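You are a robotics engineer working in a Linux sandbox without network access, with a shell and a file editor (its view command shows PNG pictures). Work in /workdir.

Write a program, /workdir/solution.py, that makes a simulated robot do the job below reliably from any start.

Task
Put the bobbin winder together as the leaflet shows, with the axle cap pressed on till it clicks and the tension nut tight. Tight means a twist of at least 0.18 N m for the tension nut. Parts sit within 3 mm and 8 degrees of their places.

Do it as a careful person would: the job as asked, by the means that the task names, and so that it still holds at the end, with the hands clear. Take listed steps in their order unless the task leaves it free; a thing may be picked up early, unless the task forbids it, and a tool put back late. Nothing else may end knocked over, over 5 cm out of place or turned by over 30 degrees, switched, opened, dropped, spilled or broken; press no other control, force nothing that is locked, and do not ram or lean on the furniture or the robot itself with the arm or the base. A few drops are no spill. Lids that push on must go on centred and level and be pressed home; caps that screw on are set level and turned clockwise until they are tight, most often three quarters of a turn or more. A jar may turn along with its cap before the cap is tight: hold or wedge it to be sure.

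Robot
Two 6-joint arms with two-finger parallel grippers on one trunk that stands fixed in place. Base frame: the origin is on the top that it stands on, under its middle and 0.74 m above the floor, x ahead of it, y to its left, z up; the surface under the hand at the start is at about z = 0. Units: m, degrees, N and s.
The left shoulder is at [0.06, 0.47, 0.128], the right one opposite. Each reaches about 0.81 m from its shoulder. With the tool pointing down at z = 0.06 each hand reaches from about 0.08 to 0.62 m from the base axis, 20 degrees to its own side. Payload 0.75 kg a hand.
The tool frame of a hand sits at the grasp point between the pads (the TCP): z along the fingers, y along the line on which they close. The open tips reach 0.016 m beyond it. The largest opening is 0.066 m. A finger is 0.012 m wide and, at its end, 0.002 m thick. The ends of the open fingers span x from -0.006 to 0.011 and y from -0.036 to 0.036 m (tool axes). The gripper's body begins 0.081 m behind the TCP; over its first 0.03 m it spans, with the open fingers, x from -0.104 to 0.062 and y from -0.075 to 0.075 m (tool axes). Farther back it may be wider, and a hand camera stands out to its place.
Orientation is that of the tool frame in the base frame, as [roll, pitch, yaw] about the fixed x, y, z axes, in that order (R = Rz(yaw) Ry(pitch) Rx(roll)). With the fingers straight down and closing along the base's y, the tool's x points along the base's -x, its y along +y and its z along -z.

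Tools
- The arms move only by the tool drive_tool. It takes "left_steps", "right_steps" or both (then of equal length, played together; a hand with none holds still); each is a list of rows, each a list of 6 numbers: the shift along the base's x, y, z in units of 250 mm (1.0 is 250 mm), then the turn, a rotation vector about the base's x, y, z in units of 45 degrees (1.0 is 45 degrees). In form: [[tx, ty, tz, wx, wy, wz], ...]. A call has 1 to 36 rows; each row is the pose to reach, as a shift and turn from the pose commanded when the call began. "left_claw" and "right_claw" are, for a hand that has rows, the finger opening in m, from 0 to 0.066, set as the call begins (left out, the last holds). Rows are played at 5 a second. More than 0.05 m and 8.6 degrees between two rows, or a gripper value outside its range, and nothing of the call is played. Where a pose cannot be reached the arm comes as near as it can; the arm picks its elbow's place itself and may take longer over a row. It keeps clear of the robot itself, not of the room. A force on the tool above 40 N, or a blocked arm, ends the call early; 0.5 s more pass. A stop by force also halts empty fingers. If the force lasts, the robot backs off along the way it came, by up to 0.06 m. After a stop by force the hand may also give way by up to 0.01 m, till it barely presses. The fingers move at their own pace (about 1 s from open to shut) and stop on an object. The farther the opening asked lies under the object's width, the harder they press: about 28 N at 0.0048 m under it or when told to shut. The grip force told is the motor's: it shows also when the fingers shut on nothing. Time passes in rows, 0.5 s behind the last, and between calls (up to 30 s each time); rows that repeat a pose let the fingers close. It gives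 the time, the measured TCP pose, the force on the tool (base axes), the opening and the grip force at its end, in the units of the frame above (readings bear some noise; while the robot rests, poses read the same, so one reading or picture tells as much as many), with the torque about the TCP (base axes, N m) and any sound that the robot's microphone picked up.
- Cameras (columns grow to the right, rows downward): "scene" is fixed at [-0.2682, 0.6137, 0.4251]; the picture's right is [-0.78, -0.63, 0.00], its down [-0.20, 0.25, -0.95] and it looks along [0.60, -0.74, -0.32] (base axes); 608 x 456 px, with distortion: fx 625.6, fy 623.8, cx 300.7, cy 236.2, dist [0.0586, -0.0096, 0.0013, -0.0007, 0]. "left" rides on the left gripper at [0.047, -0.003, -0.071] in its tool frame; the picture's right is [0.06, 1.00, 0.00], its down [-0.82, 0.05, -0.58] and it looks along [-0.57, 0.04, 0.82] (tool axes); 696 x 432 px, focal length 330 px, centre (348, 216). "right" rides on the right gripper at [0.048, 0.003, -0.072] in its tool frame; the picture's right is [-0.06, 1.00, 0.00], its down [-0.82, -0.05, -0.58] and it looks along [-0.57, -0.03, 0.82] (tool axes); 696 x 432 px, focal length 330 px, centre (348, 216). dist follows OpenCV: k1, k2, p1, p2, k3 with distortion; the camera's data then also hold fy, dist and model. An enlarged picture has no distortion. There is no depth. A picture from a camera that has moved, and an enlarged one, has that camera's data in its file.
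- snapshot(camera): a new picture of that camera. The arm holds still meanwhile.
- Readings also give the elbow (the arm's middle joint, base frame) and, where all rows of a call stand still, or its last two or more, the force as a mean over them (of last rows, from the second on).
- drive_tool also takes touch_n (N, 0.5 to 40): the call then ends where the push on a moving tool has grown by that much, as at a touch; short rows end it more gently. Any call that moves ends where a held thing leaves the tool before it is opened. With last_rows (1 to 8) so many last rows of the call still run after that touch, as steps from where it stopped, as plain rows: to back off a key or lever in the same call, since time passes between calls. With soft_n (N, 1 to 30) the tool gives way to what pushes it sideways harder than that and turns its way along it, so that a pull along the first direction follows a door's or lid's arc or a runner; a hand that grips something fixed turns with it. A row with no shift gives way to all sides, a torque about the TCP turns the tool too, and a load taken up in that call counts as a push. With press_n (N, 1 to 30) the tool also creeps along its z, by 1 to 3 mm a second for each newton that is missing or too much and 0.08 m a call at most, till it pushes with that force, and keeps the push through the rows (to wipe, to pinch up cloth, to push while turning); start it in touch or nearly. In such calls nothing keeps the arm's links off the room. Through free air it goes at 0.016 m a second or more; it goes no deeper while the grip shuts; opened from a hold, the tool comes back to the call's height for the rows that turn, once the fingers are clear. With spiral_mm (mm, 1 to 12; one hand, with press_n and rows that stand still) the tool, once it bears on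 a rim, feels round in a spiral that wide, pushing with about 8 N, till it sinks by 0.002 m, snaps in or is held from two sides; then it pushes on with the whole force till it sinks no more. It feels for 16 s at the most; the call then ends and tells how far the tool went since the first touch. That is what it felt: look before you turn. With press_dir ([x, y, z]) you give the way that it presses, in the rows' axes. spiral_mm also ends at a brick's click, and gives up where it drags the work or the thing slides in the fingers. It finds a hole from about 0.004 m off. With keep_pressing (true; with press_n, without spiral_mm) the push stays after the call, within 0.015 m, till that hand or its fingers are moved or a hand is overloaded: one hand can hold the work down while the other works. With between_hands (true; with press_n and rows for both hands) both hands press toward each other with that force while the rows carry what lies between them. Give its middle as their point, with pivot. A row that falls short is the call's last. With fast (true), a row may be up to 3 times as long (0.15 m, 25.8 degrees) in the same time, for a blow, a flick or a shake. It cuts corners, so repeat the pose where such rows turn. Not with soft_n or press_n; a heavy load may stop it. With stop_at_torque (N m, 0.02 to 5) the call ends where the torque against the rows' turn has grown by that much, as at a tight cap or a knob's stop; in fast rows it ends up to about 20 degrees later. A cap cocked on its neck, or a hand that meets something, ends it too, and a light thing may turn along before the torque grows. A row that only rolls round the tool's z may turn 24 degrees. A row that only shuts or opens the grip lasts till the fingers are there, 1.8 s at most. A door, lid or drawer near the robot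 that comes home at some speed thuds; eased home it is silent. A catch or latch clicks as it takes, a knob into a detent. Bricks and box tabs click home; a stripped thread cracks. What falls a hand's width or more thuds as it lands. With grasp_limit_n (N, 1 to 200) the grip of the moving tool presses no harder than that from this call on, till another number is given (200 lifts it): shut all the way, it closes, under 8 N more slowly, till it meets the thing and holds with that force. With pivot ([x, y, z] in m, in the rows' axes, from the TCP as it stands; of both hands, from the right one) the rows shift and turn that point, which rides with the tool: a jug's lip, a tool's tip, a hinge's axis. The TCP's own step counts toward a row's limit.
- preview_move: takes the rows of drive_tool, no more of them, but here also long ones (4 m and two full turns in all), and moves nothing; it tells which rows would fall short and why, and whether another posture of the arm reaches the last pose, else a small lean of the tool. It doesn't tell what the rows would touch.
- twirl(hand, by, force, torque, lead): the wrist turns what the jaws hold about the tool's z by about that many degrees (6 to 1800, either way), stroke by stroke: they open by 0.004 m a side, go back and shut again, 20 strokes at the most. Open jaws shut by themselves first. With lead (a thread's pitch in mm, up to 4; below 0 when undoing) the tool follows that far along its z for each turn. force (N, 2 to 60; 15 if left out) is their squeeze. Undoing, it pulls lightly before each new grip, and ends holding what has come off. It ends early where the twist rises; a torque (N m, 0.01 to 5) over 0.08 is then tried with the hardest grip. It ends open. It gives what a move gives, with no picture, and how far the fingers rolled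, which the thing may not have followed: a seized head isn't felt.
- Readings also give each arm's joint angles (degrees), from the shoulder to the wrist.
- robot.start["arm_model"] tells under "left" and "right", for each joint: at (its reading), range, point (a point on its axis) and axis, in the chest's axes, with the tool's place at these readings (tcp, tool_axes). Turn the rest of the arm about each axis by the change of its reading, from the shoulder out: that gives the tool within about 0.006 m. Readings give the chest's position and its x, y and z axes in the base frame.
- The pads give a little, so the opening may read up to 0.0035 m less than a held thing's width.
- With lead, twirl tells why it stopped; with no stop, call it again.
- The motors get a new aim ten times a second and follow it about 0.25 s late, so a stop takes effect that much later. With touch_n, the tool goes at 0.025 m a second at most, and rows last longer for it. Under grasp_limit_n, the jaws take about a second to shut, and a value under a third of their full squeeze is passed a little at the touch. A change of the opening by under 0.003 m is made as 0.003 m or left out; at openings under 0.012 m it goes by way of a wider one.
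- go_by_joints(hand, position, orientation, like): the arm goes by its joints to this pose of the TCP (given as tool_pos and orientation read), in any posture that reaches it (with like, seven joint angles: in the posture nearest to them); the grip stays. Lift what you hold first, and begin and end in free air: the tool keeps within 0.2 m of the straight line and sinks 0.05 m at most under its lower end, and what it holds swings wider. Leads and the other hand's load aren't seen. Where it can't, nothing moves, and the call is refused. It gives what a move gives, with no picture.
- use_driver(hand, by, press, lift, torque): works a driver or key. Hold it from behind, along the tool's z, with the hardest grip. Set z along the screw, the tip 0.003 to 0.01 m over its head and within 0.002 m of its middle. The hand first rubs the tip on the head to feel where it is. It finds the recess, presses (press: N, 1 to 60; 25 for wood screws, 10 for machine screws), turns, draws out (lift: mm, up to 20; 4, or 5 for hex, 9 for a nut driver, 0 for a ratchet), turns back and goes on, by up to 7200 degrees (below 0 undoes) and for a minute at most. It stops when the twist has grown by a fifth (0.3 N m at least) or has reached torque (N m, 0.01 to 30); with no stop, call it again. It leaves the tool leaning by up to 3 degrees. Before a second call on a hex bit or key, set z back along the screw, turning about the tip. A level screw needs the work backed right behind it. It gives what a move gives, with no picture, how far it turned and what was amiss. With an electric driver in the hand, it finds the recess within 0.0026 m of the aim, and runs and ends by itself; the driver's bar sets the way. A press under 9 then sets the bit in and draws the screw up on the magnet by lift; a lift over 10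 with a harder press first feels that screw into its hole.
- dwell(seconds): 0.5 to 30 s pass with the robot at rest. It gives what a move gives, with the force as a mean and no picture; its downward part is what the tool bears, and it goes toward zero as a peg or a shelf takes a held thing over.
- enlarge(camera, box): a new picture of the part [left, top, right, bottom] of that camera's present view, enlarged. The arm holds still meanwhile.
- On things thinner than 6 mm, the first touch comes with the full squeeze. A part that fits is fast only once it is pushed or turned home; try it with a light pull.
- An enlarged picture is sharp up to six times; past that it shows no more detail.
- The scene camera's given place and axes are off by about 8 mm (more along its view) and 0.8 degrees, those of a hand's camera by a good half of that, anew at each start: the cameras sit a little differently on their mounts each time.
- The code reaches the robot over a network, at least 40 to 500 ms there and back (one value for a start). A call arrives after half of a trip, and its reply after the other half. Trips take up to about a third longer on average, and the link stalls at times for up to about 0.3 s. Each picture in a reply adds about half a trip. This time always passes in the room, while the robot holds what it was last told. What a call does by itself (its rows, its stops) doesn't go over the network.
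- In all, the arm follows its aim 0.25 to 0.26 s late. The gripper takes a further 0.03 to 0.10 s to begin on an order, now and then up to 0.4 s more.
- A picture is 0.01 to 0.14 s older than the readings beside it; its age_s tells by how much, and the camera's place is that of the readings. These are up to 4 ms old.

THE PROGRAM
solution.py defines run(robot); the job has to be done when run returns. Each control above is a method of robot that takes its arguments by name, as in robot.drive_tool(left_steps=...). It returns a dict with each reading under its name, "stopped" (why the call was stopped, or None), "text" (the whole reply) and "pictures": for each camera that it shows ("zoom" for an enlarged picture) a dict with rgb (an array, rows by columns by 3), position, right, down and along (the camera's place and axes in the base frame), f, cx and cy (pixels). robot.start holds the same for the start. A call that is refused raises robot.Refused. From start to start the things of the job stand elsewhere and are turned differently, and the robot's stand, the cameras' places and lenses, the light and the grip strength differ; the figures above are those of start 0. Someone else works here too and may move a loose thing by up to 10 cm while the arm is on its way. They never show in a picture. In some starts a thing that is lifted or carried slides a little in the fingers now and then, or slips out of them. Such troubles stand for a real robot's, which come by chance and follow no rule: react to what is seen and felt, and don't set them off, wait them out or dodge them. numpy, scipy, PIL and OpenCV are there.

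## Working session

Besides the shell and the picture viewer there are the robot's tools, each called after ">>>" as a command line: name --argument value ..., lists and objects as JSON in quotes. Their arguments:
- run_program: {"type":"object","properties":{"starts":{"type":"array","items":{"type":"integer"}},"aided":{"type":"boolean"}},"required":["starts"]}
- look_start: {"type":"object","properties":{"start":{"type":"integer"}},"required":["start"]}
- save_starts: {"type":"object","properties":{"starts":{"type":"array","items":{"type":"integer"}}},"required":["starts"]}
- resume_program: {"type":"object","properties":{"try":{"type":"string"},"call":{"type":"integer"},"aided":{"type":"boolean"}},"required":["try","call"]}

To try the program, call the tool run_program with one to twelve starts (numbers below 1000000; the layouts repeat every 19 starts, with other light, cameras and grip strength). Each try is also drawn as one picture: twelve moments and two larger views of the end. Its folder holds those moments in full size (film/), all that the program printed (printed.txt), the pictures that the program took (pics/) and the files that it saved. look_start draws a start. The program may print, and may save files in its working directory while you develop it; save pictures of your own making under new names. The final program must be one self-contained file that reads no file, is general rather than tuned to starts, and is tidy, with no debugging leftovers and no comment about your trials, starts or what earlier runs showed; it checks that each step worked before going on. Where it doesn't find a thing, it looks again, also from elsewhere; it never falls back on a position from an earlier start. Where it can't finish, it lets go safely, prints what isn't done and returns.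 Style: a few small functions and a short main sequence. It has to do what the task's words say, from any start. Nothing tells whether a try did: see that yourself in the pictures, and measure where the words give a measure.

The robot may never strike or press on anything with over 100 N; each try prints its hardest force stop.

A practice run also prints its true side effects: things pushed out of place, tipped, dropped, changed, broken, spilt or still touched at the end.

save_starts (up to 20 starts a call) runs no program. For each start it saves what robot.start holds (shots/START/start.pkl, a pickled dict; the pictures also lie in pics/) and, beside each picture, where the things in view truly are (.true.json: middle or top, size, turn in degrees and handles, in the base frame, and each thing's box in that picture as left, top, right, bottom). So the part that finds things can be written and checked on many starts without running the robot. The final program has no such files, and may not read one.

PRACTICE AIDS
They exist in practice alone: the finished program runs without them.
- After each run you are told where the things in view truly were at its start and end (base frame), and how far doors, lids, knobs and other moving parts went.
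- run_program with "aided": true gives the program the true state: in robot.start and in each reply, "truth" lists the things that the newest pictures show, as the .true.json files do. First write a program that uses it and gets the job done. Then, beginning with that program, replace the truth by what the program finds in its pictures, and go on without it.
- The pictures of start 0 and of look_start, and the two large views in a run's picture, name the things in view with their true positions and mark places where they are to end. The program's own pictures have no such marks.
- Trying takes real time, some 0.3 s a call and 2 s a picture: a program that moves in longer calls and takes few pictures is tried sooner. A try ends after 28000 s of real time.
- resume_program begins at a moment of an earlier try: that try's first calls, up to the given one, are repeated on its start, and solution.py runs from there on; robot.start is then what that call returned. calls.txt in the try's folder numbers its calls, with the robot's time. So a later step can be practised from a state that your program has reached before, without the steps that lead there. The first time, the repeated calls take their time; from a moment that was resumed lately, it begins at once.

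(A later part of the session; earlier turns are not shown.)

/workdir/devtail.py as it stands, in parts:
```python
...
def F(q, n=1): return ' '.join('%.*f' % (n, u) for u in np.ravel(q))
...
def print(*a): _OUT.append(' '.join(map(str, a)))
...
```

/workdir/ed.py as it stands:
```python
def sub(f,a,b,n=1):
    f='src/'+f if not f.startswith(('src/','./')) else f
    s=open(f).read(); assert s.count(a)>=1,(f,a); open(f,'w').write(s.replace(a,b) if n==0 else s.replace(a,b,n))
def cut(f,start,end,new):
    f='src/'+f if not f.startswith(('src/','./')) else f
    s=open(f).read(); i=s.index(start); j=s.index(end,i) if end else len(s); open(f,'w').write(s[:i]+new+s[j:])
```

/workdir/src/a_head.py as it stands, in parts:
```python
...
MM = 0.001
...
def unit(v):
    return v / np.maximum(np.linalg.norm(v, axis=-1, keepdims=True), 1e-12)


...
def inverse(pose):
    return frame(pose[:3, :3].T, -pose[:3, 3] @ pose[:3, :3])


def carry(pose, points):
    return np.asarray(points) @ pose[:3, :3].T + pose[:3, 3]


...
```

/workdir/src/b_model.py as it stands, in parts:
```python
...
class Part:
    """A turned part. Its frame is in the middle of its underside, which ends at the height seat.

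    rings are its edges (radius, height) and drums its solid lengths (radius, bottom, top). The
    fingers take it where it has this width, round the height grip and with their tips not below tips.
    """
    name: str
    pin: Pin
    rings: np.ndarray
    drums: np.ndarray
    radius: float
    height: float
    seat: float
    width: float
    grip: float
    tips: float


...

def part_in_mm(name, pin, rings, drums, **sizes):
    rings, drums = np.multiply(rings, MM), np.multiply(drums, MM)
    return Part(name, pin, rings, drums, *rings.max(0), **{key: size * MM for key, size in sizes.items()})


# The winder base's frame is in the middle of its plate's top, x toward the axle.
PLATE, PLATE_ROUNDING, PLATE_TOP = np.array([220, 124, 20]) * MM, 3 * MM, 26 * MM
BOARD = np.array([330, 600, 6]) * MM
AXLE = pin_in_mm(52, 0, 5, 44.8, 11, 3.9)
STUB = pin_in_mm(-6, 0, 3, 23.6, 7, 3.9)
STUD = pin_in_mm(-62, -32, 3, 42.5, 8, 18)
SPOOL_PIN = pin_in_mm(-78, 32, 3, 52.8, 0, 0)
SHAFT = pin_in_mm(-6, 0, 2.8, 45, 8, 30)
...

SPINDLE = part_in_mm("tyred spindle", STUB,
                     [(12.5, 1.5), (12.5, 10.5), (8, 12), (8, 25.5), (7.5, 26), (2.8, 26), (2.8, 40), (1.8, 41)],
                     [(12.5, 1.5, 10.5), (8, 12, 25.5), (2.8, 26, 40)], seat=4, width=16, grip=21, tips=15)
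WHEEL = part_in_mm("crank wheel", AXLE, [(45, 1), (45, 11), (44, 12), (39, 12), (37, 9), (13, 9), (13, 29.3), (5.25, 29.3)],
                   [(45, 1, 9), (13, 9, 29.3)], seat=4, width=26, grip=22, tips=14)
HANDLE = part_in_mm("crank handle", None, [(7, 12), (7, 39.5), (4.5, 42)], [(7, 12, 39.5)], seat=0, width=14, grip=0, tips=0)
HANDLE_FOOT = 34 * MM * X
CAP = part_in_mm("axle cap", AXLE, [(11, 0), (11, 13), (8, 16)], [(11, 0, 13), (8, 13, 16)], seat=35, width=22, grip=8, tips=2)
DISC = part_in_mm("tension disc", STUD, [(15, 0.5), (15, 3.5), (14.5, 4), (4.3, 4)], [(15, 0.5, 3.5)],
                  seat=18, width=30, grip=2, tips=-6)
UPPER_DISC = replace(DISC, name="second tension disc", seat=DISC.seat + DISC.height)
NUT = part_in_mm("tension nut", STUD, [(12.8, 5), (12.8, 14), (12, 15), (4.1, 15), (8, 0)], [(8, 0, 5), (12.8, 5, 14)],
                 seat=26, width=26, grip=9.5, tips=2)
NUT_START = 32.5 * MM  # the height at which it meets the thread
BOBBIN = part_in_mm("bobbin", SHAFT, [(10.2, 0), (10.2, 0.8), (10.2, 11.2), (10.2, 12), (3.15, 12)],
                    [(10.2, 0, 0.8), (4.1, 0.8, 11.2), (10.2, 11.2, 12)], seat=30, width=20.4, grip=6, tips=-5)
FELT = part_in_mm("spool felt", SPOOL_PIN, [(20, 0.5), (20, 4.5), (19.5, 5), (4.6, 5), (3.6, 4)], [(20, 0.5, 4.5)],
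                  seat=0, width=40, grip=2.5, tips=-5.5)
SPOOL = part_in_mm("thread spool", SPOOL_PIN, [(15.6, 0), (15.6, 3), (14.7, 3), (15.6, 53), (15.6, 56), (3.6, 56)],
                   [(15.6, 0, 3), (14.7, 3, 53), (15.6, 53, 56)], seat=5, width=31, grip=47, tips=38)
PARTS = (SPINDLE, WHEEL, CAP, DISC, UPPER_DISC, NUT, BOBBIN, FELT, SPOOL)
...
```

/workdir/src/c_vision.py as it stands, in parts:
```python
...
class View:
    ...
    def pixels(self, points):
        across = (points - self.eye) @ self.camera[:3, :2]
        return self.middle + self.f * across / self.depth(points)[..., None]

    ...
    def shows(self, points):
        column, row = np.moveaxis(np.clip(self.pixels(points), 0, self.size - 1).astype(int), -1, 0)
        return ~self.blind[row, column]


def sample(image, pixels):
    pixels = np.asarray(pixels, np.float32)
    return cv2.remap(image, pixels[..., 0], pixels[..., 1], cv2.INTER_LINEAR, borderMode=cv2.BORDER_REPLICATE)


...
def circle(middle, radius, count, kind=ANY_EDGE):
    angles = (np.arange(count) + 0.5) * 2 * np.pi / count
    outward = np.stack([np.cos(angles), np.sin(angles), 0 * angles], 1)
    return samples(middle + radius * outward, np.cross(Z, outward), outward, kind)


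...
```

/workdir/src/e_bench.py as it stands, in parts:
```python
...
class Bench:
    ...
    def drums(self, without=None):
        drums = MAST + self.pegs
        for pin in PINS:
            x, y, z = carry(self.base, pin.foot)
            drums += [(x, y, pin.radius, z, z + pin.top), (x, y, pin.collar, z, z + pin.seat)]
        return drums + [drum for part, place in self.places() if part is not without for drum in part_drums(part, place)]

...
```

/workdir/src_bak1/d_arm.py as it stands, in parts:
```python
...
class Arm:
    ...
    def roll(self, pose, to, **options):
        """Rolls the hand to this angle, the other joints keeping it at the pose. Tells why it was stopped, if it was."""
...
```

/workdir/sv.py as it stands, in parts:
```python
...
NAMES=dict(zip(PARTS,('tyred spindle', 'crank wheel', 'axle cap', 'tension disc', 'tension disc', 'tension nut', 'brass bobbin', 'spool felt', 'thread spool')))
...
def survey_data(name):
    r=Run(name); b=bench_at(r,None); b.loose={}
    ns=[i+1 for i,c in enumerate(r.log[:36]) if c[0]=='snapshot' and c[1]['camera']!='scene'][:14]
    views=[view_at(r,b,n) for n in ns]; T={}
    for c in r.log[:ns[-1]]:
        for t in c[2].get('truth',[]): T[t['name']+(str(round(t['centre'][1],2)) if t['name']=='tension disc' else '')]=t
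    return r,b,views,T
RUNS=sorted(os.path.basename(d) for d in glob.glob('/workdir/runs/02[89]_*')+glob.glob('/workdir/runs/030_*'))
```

View /workdir/v/a.png

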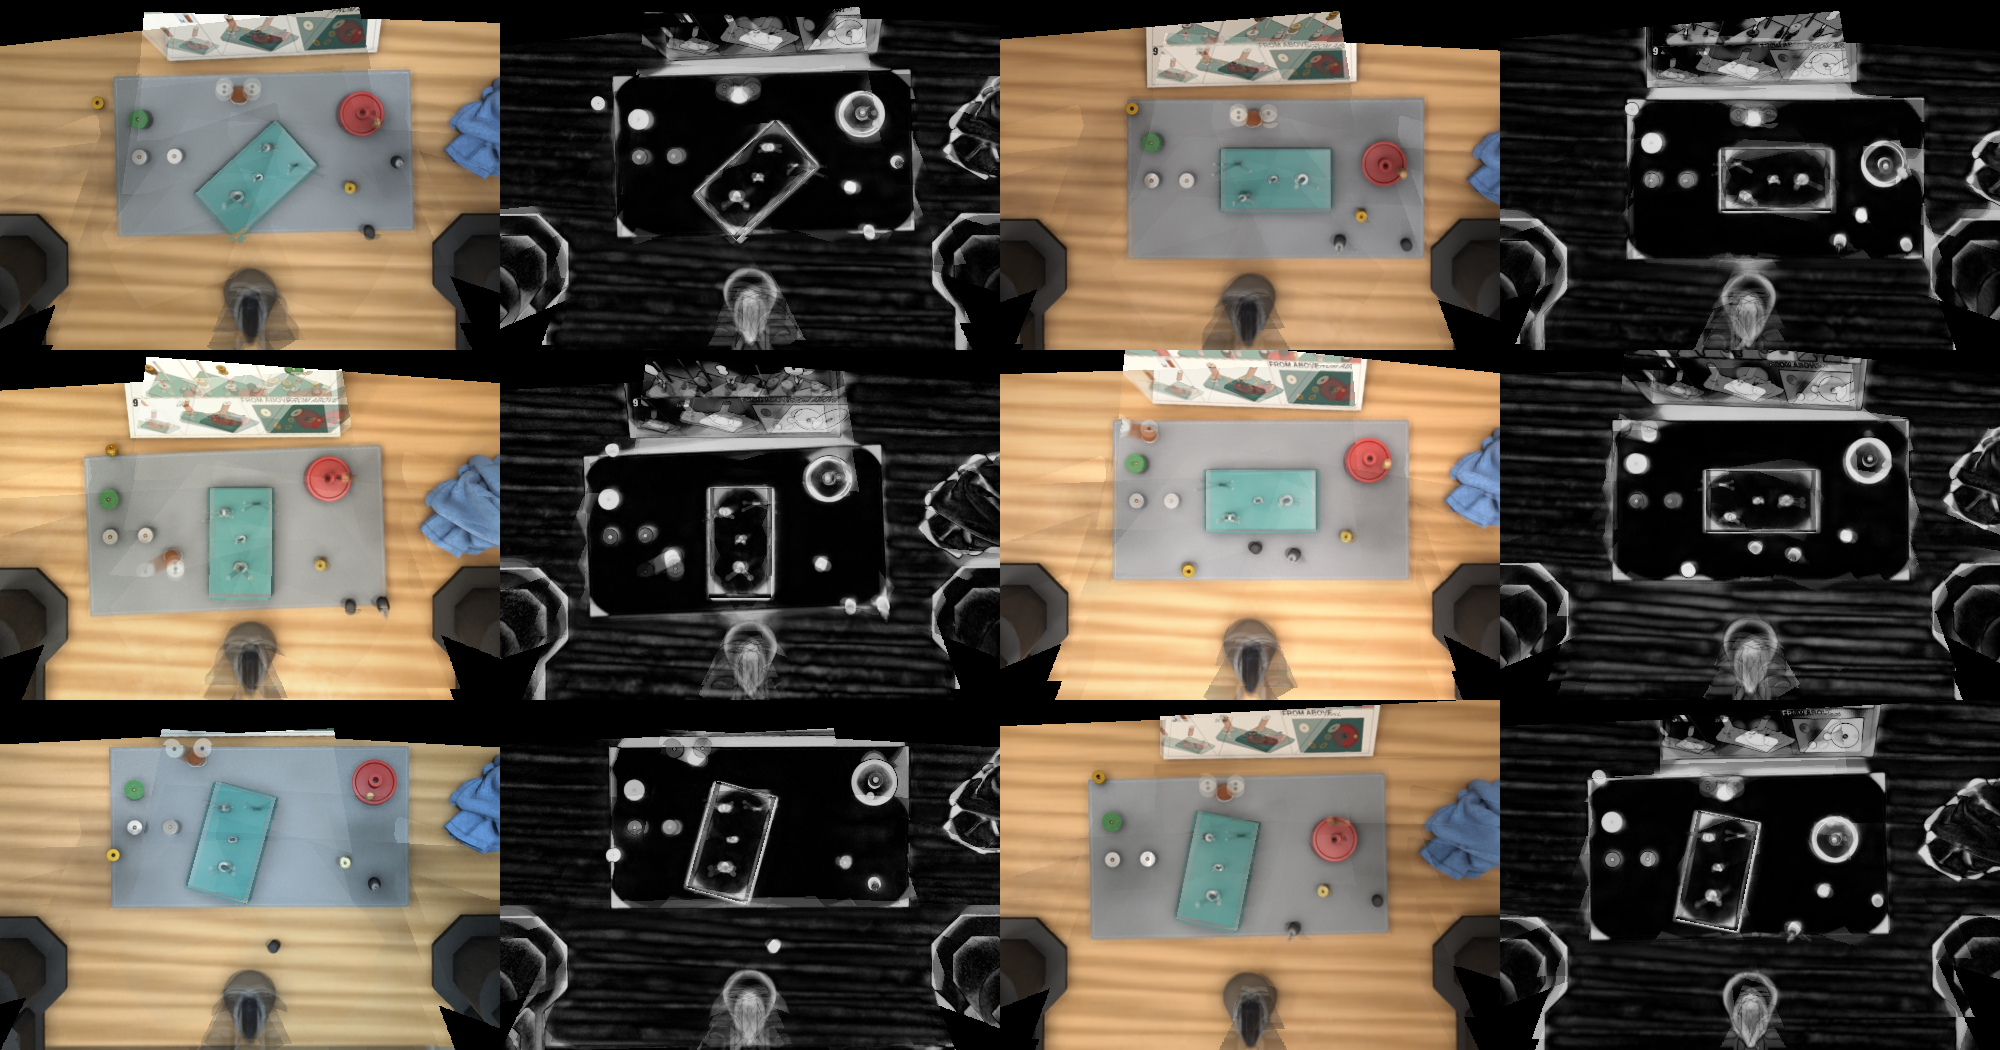

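```bash
cd /workdir && cat > det1.py <<'EOF'
from sv import *
import sys,time
CELL=2*MM
def top_views(bench,views):
    grid=np.stack(np.meshgrid(np.arange(-0.1,0.6,CELL),np.arange(-0.5,0.5,CELL),[0.0],indexing='ij'),-1)[:,:,0]
    level=bench.level(grid); grid[...,2]=level+0.01
    out=[]
    for v in views:
        shown=v.shows(grid)&(unit(v.eye-grid)[...,2]>0.55)
        logs=np.log(cv2.GaussianBlur(sample(v.colour,v.pixels(grid)),(0,0),1.2)+12)
        logs-=np.median(logs[shown&(level==BOARD[2])],axis=0)
        out.append((logs@np.array([[1,-1,0],[0,1,-1],[1/6,1/6,1/6]],np.float32).T,shown))
    return grid,out
if __name__=='__main__':
    D={}
    data=[]
    for n in RUNS:
        r,b,views,T=survey_data(n); views=views[:4]+views[7:11]
        g,out=top_views(b,views); sh=b.base[:3,3]-T['winder base']['centre']
        data.append((n,g.astype(np.float32),[(a.astype(np.float16),s) for a,s in out],T,sh,b.base,b.board))
        for k,t in T.items():
            if t['name'] in NAMES.values():
                c=(np.array(t['centre'])+sh)[:2]; d=np.hypot(*(g[...,:2]-c).transpose(2,0,1)); rad=[p for p in PARTS if NAMES[p]==t['name']][0].radius
                m=d<rad*.6
                for a,s in out:
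                    if s[m].all(): D.setdefault(t['name'],[]).append(a[m].mean(0))
        for a,s in out: D.setdefault('wood',[]).append(np.median(a[s&(g[...,2]<.011)&(g[...,0]<.3)&(abs(g[...,1])<.35)],axis=0))
    for k,v in D.items(): print('%-15s %3d'%(k,len(v)),' | '.join(F(np.nanpercentile(np.array(v)[:,i],[3,25,50,75,97]),2) for i in range(3)))
EOF
python3 det1.py 2>&1 | grep -v -i warn
```

```text
crank wheel      69   0.36   0.51   0.63   0.71   1.00 |  -0.00   0.01   0.02   0.04   0.08 |  -0.37  -0.25  -0.18  -0.12  -0.03
tyred spindle   140  -0.01   0.00   0.01   0.03   0.17 |  -0.02  -0.01  -0.00   0.03   0.18 |  -0.39  -0.33  -0.26  -0.20  -0.04
brass bobbin    151   0.01   0.10   0.22   0.28   0.34 |   0.07   0.63   0.84   0.88   0.99 |  -0.54  -0.31  -0.09  -0.03   0.18
tension disc    234  -0.02   0.03   0.04   0.06   0.08 |  -0.03   0.01   0.03   0.06   0.10 |  -0.20  -0.04   0.09   0.19   0.28
spool felt       78  -0.38  -0.36  -0.35  -0.35  -0.29 |   0.31   0.38   0.39   0.40   0.40 |  -0.34  -0.25  -0.19  -0.16  -0.11
thread spool    120   0.06   0.28   0.45   0.49   0.51 |   0.05   0.20   0.37   0.44   0.48 |  -0.40  -0.33  -0.26  -0.13   0.15
axle cap        136  -0.00   0.01   0.02   0.03   0.06 |  -0.02  -0.00   0.01   0.02   0.04 |  -0.44  -0.39  -0.36  -0.30  -0.23
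tension nut     103   0.05   0.24   0.25   0.27   0.29 |   0.41   0.84   0.87   0.91   0.94 |  -0.36  -0.24  -0.21  -0.14   0.04
wood            248   0.17   0.21   0.22   0.23   0.24 |   0.28   0.30   0.31   0.32   0.34 |  -0.03   0.00   0.02   0.03   0.06
```

```bash
cd /workdir && cat > /tmp/e3.py <<'EOF'
import sys; sys.path.insert(0,'/workdir')
from ed import *
sub('b_model.py', '''    fingers take it where it has this width, round the height grip and with their tips not below tips.
''', '''    fingers take it where it has this width, round the height grip and with their tips not below tips.
    tint is its colour beside the grey board: how much redder, yellower and lighter it is.
''')
sub('b_model.py', '''    drums: np.ndarray
''', '''    drums: np.ndarray
    tint: tuple
''')
sub('b_model.py', 'def part_in_mm(name, pin, rings, drums, **sizes):', 'def part_in_mm(name, pin, tint, rings, drums, **sizes):')
sub('b_model.py', 'Part(name, pin, rings, drums, *rings', 'Part(name, pin, rings, drums, tint, *rings')
sub('b_model.py', '''# The winder base's frame''', '''BLACK, STEEL, BRASS = (0, 0, -0.33), (0.04, 0.03, 0.1), (0.23, 0.84, -0.15)
RED, GREEN, ORANGE = (0.63, 0.02, -0.18), (-0.35, 0.39, -0.19), (0.45, 0.37, -0.26)

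# The winder base's frame''')
for a,b in (('"tyred spindle", STUB,','BLACK'),('"crank wheel", AXLE,','RED'),('"crank handle", None,','None'),('"axle cap", AXLE,','BLACK'),('"tension disc", STUD,','STEEL'),('"tension nut", STUD,','BRASS'),('"bobbin", SHAFT,','BRASS'),('"spool felt", SPOOL_PIN,','GREEN'),('"thread spool", SPOOL_PIN,','ORANGE')):
    sub('b_model.py',a,a+' '+b+',')
open('src/g_spot.py','w').write('''

# ---------------------------------------------------------------- finding parts on the table

CELL = 2 * MM
TINT_AXES = np.array([(1, -1, 0), (0, 1, -1), (1 / 6, 1 / 6, 1 / 6)], np.float32)


def table_maps(bench, views):
    """Points all over the table and, for each view, their tints and which of them it shows."""
    grid = np.stack(np.meshgrid(np.arange(-0.16, 0.62, CELL), np.arange(-0.54, 0.54, CELL), [0.0]), -1)[:, :, 0]
    level = bench.level(grid)
    grid[..., 2] = level + 0.01
    maps = []
    for view in views:
        shown = view.shows(grid) & (unit(view.eye - grid)[..., 2] > 0.5)
        if (shown & (level == BOARD[2])).sum() > 1000:
            logs = np.log(cv2.GaussianBlur(sample(view.colour, view.pixels(grid)), (0, 0), 1.2) + 12)
            maps.append(((logs - np.median(logs[shown & (level == BOARD[2])], axis=0)) @ TINT_AXES.T, shown))
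    return grid, maps


def spots_like(bench, part, grid, maps):
    """The places that have the part's tint and differ from all round them, as (score, point), best first."""
    reach = (np.hypot(part.radius, part.height / 2) + 6 * MM) / CELL
    scores, counts = np.zeros(grid.shape[:2]), np.full(grid.shape[:2], 0.5)
    for tints, shown in maps:
        around = []
        for step in circle(0, reach, 16)[:, :2].round().astype(int):
            contrast = np.linalg.norm(tints - np.roll(tints, step, (0, 1)), axis=2)
            around.append(np.where(np.roll(shown, step, (0, 1)), contrast, 0.15))
        contrast = np.partition(around, 1, axis=0)[1]
        scores += shown * contrast / (contrast + 0.1) / (1 + (np.linalg.norm(tints - part.tint, axis=2) / 0.25) ** 4)
        counts += shown
    scores = cv2.GaussianBlur(scores / counts, (0, 0), 0.5 * part.radius / CELL)
    ahead, beside, _ = np.moveaxis(carry(inverse(bench.board), grid), -1, 0)
    scores[(ahead > BOARD[0] / 2 + 0.035) & (abs(beside) < 0.22)] = 0
    for x, y, radius, _, _ in bench.drums():
        scores[np.hypot(grid[..., 0] - x, grid[..., 1] - y) < radius + 3 * MM] = 0
    peaks = (scores == maximum_filter(scores, int(2 * reach))) & (scores > 0.04)
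    return sorted(zip(scores[peaks], grid[peaks]), key=lambda spot: -spot[0])
''')
EOF
python3 /tmp/e3.py; mv src/g_spot.py src/g_a_spot.py; cat > det2.py <<'EOF'
from sv import *
import sys,time
for n in RUNS[::int(sys.argv[1]) if sys.argv[1:] else 1]:
    r,b,views,T=survey_data(n); views=views[:4]+views[7:11]; t0=time.time()
    g,maps=table_maps(b,views); sh=b.base[:3,3]-T['winder base']['centre']; out=n[-7:]
    for part in (WHEEL,FELT,SPOOL,CAP,NUT,DISC):
        names={NAMES[p] for p in PARTS if p.tint==part.tint}
        cs=[(np.array(t['centre'])+sh)[:2] for t in T.values() if t['name'] in names]
        S=spots_like(b,part,g,maps); d=np.array([[np.hypot(*(p[:2]-c)) for c in cs] for s,p in S])
        hit=d.argmin(0); false=[s for k,(s,p) in enumerate(S) if k not in hit]
        out+=' | %s %s f%.2f'%(part.name.split()[-1][:3],' '.join('%.2f/%d'%(S[k][0],d[k,i]*1e3) for i,k in enumerate(hit)),max(false,default=0))
        for i,k in enumerate(hit): b.pegs=b.pegs+[(*cs[i],part.radius,0,0)]
    print(out,'t%.0f'%(time.time()-t0))
EOF
python3 det2.py
```

```text
start19 | whe 0.28/3 f0.00 | fel 0.36/2 f0.04 | spo 0.49/1 f0.29 | cap 0.29/8 0.51/2 f0.30 | nut 0.34/1 0.47/2 f0.00 | dis 0.25/2 0.28/1 f0.24 t5
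start20 | whe 0.23/2 f0.05 | fel 0.38/1 f0.05 | spo 0.39/5 f0.30 | cap 0.44/7 0.48/0 f0.31 | nut 0.23/2 0.50/1 f0.00 | dis 0.28/2 0.26/0 f0.30 t5
start21 | whe 0.34/1 f0.10 | fel 0.35/2 f0.06 | spo 0.37/5 f0.34 | cap 0.42/5 0.44/3 f0.30 | nut 0.35/3 0.53/1 f0.00 | dis 0.25/3 0.27/1 f0.29 t5
start23 | whe 0.17/13 f0.08 | fel 0.36/0 f0.04 | spo 0.44/3 f0.22 | cap 0.46/4 0.51/1 f0.29 | nut 0.30/3 0.50/0 f0.00 | dis 0.27/3 0.35/0 f0.27 t5
start24 | whe 0.32/1 f0.07 | fel 0.34/1 f0.00 | spo 0.48/0 f0.29 | cap 0.46/5 0.52/1 f0.31 | nut 0.52/1 0.44/1 f0.00 | dis 0.30/0 0.27/0 f0.34 t5
start25 | whe 0.33/8 f0.06 | fel 0.37/2 f0.04 | spo 0.48/2 f0.34 | cap 0.45/6 0.46/2 f0.34 | nut 0.40/2 0.47/0 f0.00 | dis 0.32/2 0.29/0 f0.31 t5
start26 | whe 0.30/5 f0.05 | fel 0.34/1 f0.04 | spo 0.44/3 f0.26 | cap 0.23/3 0.49/3 f0.29 | nut 0.42/0 0.36/2 f0.00 | dis 0.28/0 0.25/0 f0.34 t5
start27 | whe 0.24/8 f0.05 | fel 0.36/2 f0.06 | spo 0.37/2 f0.30 | cap 0.46/4 0.49/4 f0.34 | nut 0.25/2 0.39/1 f0.00 | dis 0.24/3 0.34/2 f0.32 t4
start28 | whe 0.21/11 f0.05 | fel 0.37/1 f0.04 | spo 0.36/7 f0.28 | cap 0.44/2 0.50/0 f0.29 | nut 0.24/5 0.55/2 f0.00 | dis 0.25/0 0.35/2 f0.26 t4
start30 | whe 0.25/4 f0.04 | fel 0.33/2 f0.05 | spo 0.32/7 f0.26 | cap 0.47/4 0.53/3 f0.36 | nut 0.31/2 0.24/2 f0.00 | dis 0.22/1 0.38/2 f0.27 t4
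start22 | whe 0.37/3 f0.09 | fel 0.35/0 f0.05 | spo 0.34/2 f0.31 | cap 0.45/7 0.46/2 f0.34 | nut 0.15/4 0.44/0 f0.00 | dis 0.28/1 0.25/1 f0.25 t4
start29 | whe 0.25/12 f0.04 | fel 0.36/4 f0.05 | spo 0.44/5 f0.32 | cap 0.49/2 0.37/4 f0.29 | nut 0.22/1 0.52/4 f0.00 | dis 0.24/3 0.28/3 f0.27 t4
start31 | whe 0.28/2 f0.00 | fel 0.29/2 f0.00 | spo 0.41/5 f0.23 | cap 0.32/7 0.57/1 f0.25 | nut 0.41/465 0.41/4 f0.00 | dis 0.33/1 0.21/3 f0.26 t4
start32 | whe 0.35/7 f0.05 | fel 0.34/3 f0.05 | spo 0.44/4 f0.33 | cap 0.47/10 0.52/2 f0.34 | nut 0.32/1 0.48/2 f0.00 | dis 0.27/4 0.29/2 f0.29 t4
start33 | whe 0.27/8 f0.00 | fel 0.33/5 f0.00 | spo 0.26/6 f0.25 | cap 0.39/7 0.47/3 f0.32 | nut 0.08/8 0.33/2 f0.00 | dis 0.29/4 0.27/2 f0.25 t4
start34 | whe 0.22/16 f0.12 | fel 0.35/1 f0.05 | spo 0.48/3 f0.33 | cap 0.47/7 0.48/5 f0.33 | nut 0.13/2 0.41/1 f0.00 | dis 0.29/0 0.35/2 f0.26 t4
start35 | whe 0.25/15 f0.09 | fel 0.35/3 f0.05 | spo 0.38/4 f0.31 | cap 0.46/5 0.48/2 f0.28 | nut 0.26/6 0.41/2 f0.00 | dis 0.26/1 0.28/0 f0.30 t4
start36 | whe 0.34/5 f0.05 | fel 0.35/2 f0.04 | spo 0.49/2 f0.30 | cap 0.42/6 0.44/3 f0.32 | nut 0.45/1 0.52/1 f0.00 | dis 0.32/0 0.30/0 f0.34 t4
start37 | whe 0.23/10 f0.07 | fel 0.34/0 f0.04 | spo 0.33/2 f0.33 | cap 0.36/9 0.53/0 f0.32 | nut 0.17/2 0.50/3 f0.00 | dis 0.32/2 0.33/3 f0.29 t4
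start38 | whe 0.30/2 f0.00 | fel 0.36/1 f0.00 | spo 0.44/2 f0.31 | cap 0.34/8 0.51/4 f0.33 | nut 0.38/0 0.36/1 f0.00 | dis 0.26/1 0.27/0 f0.25 t4
start39 | whe 0.24/1 f0.04 | fel 0.37/2 f0.05 | spo 0.39/5 f0.30 | cap 0.44/5 0.50/0 f0.27 | nut 0.26/2 0.41/1 f0.00 | dis 0.26/2 0.28/1 f0.28 t4
start40 | whe 0.37/1 f0.10 | fel 0.37/1 f0.06 | spo 0.35/7 f0.34 | cap 0.44/5 0.47/1 f0.34 | nut 0.34/2 0.54/1 f0.00 | dis 0.29/2 0.29/1 f0.32 t4
start41 | whe 0.33/2 f0.10 | fel 0.36/0 f0.05 | spo 0.31/1 f0.32 | cap 0.44/6 0.45/4 f0.32 | nut 0.20/1 0.42/0 f0.00 | dis 0.28/2 0.28/0 f0.28 t4
start42 | whe 0.16/10 f0.08 | fel 0.37/1 f0.05 | spo 0.43/3 f0.25 | cap 0.46/5 0.51/0 f0.31 | nut 0.24/2 0.50/1 f0.00 | dis 0.25/1 0.36/1 f0.28 t5
start43 | whe 0.33/2 f0.08 | fel 0.35/2 f0.04 | spo 0.48/1 f0.29 | cap 0.47/6 0.53/1 f0.33 | nut 0.41/2 0.51/1 f0.00 | dis 0.31/1 0.27/0 f0.33 t5
start44 | whe 0.33/9 f0.06 | fel 0.37/1 f0.04 | spo 0.46/2 f0.34 | cap 0.45/6 0.47/2 f0.31 | nut 0.40/2 0.49/1 f0.00 | dis 0.32/1 0.30/1 f0.34 t5
start45 | whe 0.27/7 f0.05 | fel 0.35/1 f0.04 | spo 0.45/4 f0.26 | cap 0.22/4 0.48/3 f0.31 | nut 0.46/1 0.41/1 f0.00 | dis 0.31/0 0.25/1 f0.33 t5
start46 | whe 0.22/14 f0.04 | fel 0.37/2 f0.05 | spo 0.36/2 f0.29 | cap 0.47/6 0.49/3 f0.35 | nut 0.35/2 0.26/2 f0.00 | dis 0.22/1 0.31/2 f0.28 t5
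start47 | whe 0.25/2 f0.05 | fel 0.37/0 f0.05 | spo 0.34/6 f0.30 | cap 0.43/2 0.47/1 f0.36 | nut 0.31/4 0.57/3 f0.00 | dis 0.25/1 0.34/2 f0.27 t5
start49 | whe 0.24/7 f0.04 | fel 0.33/1 f0.05 | spo 0.38/5 f0.27 | cap 0.48/5 0.51/2 f0.29 | nut 0.23/3 0.04/12 f0.00 | dis 0.28/2 0.35/2 f0.27 t5
start52 | whe 0.28/5 f0.00 | fel 0.33/4 f0.00 | spo 0.25/6 f0.25 | cap 0.40/6 0.46/3 f0.32 | nut 0.10/8 0.40/2 f0.00 | dis 0.30/3 0.33/3 f0.27 t5
```

```bash
cd /workdir && cat > det3.py <<'EOF'
from sv import *
import sys,time
ims=[]
for n in sys.argv[1:]:
    r,b,views,T=survey_data([q for q in RUNS if q.endswith(n)][0]); views=views[:4]+views[7:11]
    g,maps=table_maps(b,views); sh=b.base[:3,3]-T['winder base']['centre']
    ok=[v.shows(g)&(unit(v.eye-g)[...,2]>.5) for v in views]
    im=(sum(sample(v.colour,v.pixels(g))*o[...,None] for v,o in zip(views,ok))/np.maximum(sum(ok),1)[...,None]).astype(np.uint8)
    im=cv2.resize(im.transpose(1,0,2)[::-1,::-1,::-1],None,fx=1.8,fy=1.8)
    for part,col in ((SPOOL,(0,0,255)),(CAP,(255,0,0)),(NUT,(0,255,255)),(DISC,(255,0,255))):
        for s,p in spots_like(b,part,g,maps)[:7]:
            q=(int((.54-p[1])/CELL*1.8),int((.62-p[0])/CELL*1.8)); cv2.circle(im,q,int(s*50)+2,col,1)
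    ims.append(im)
grid(ims,'v/a.png',2,972)
EOF
python3 det3.py 31 49 24 52
```

```text
(no output)
```

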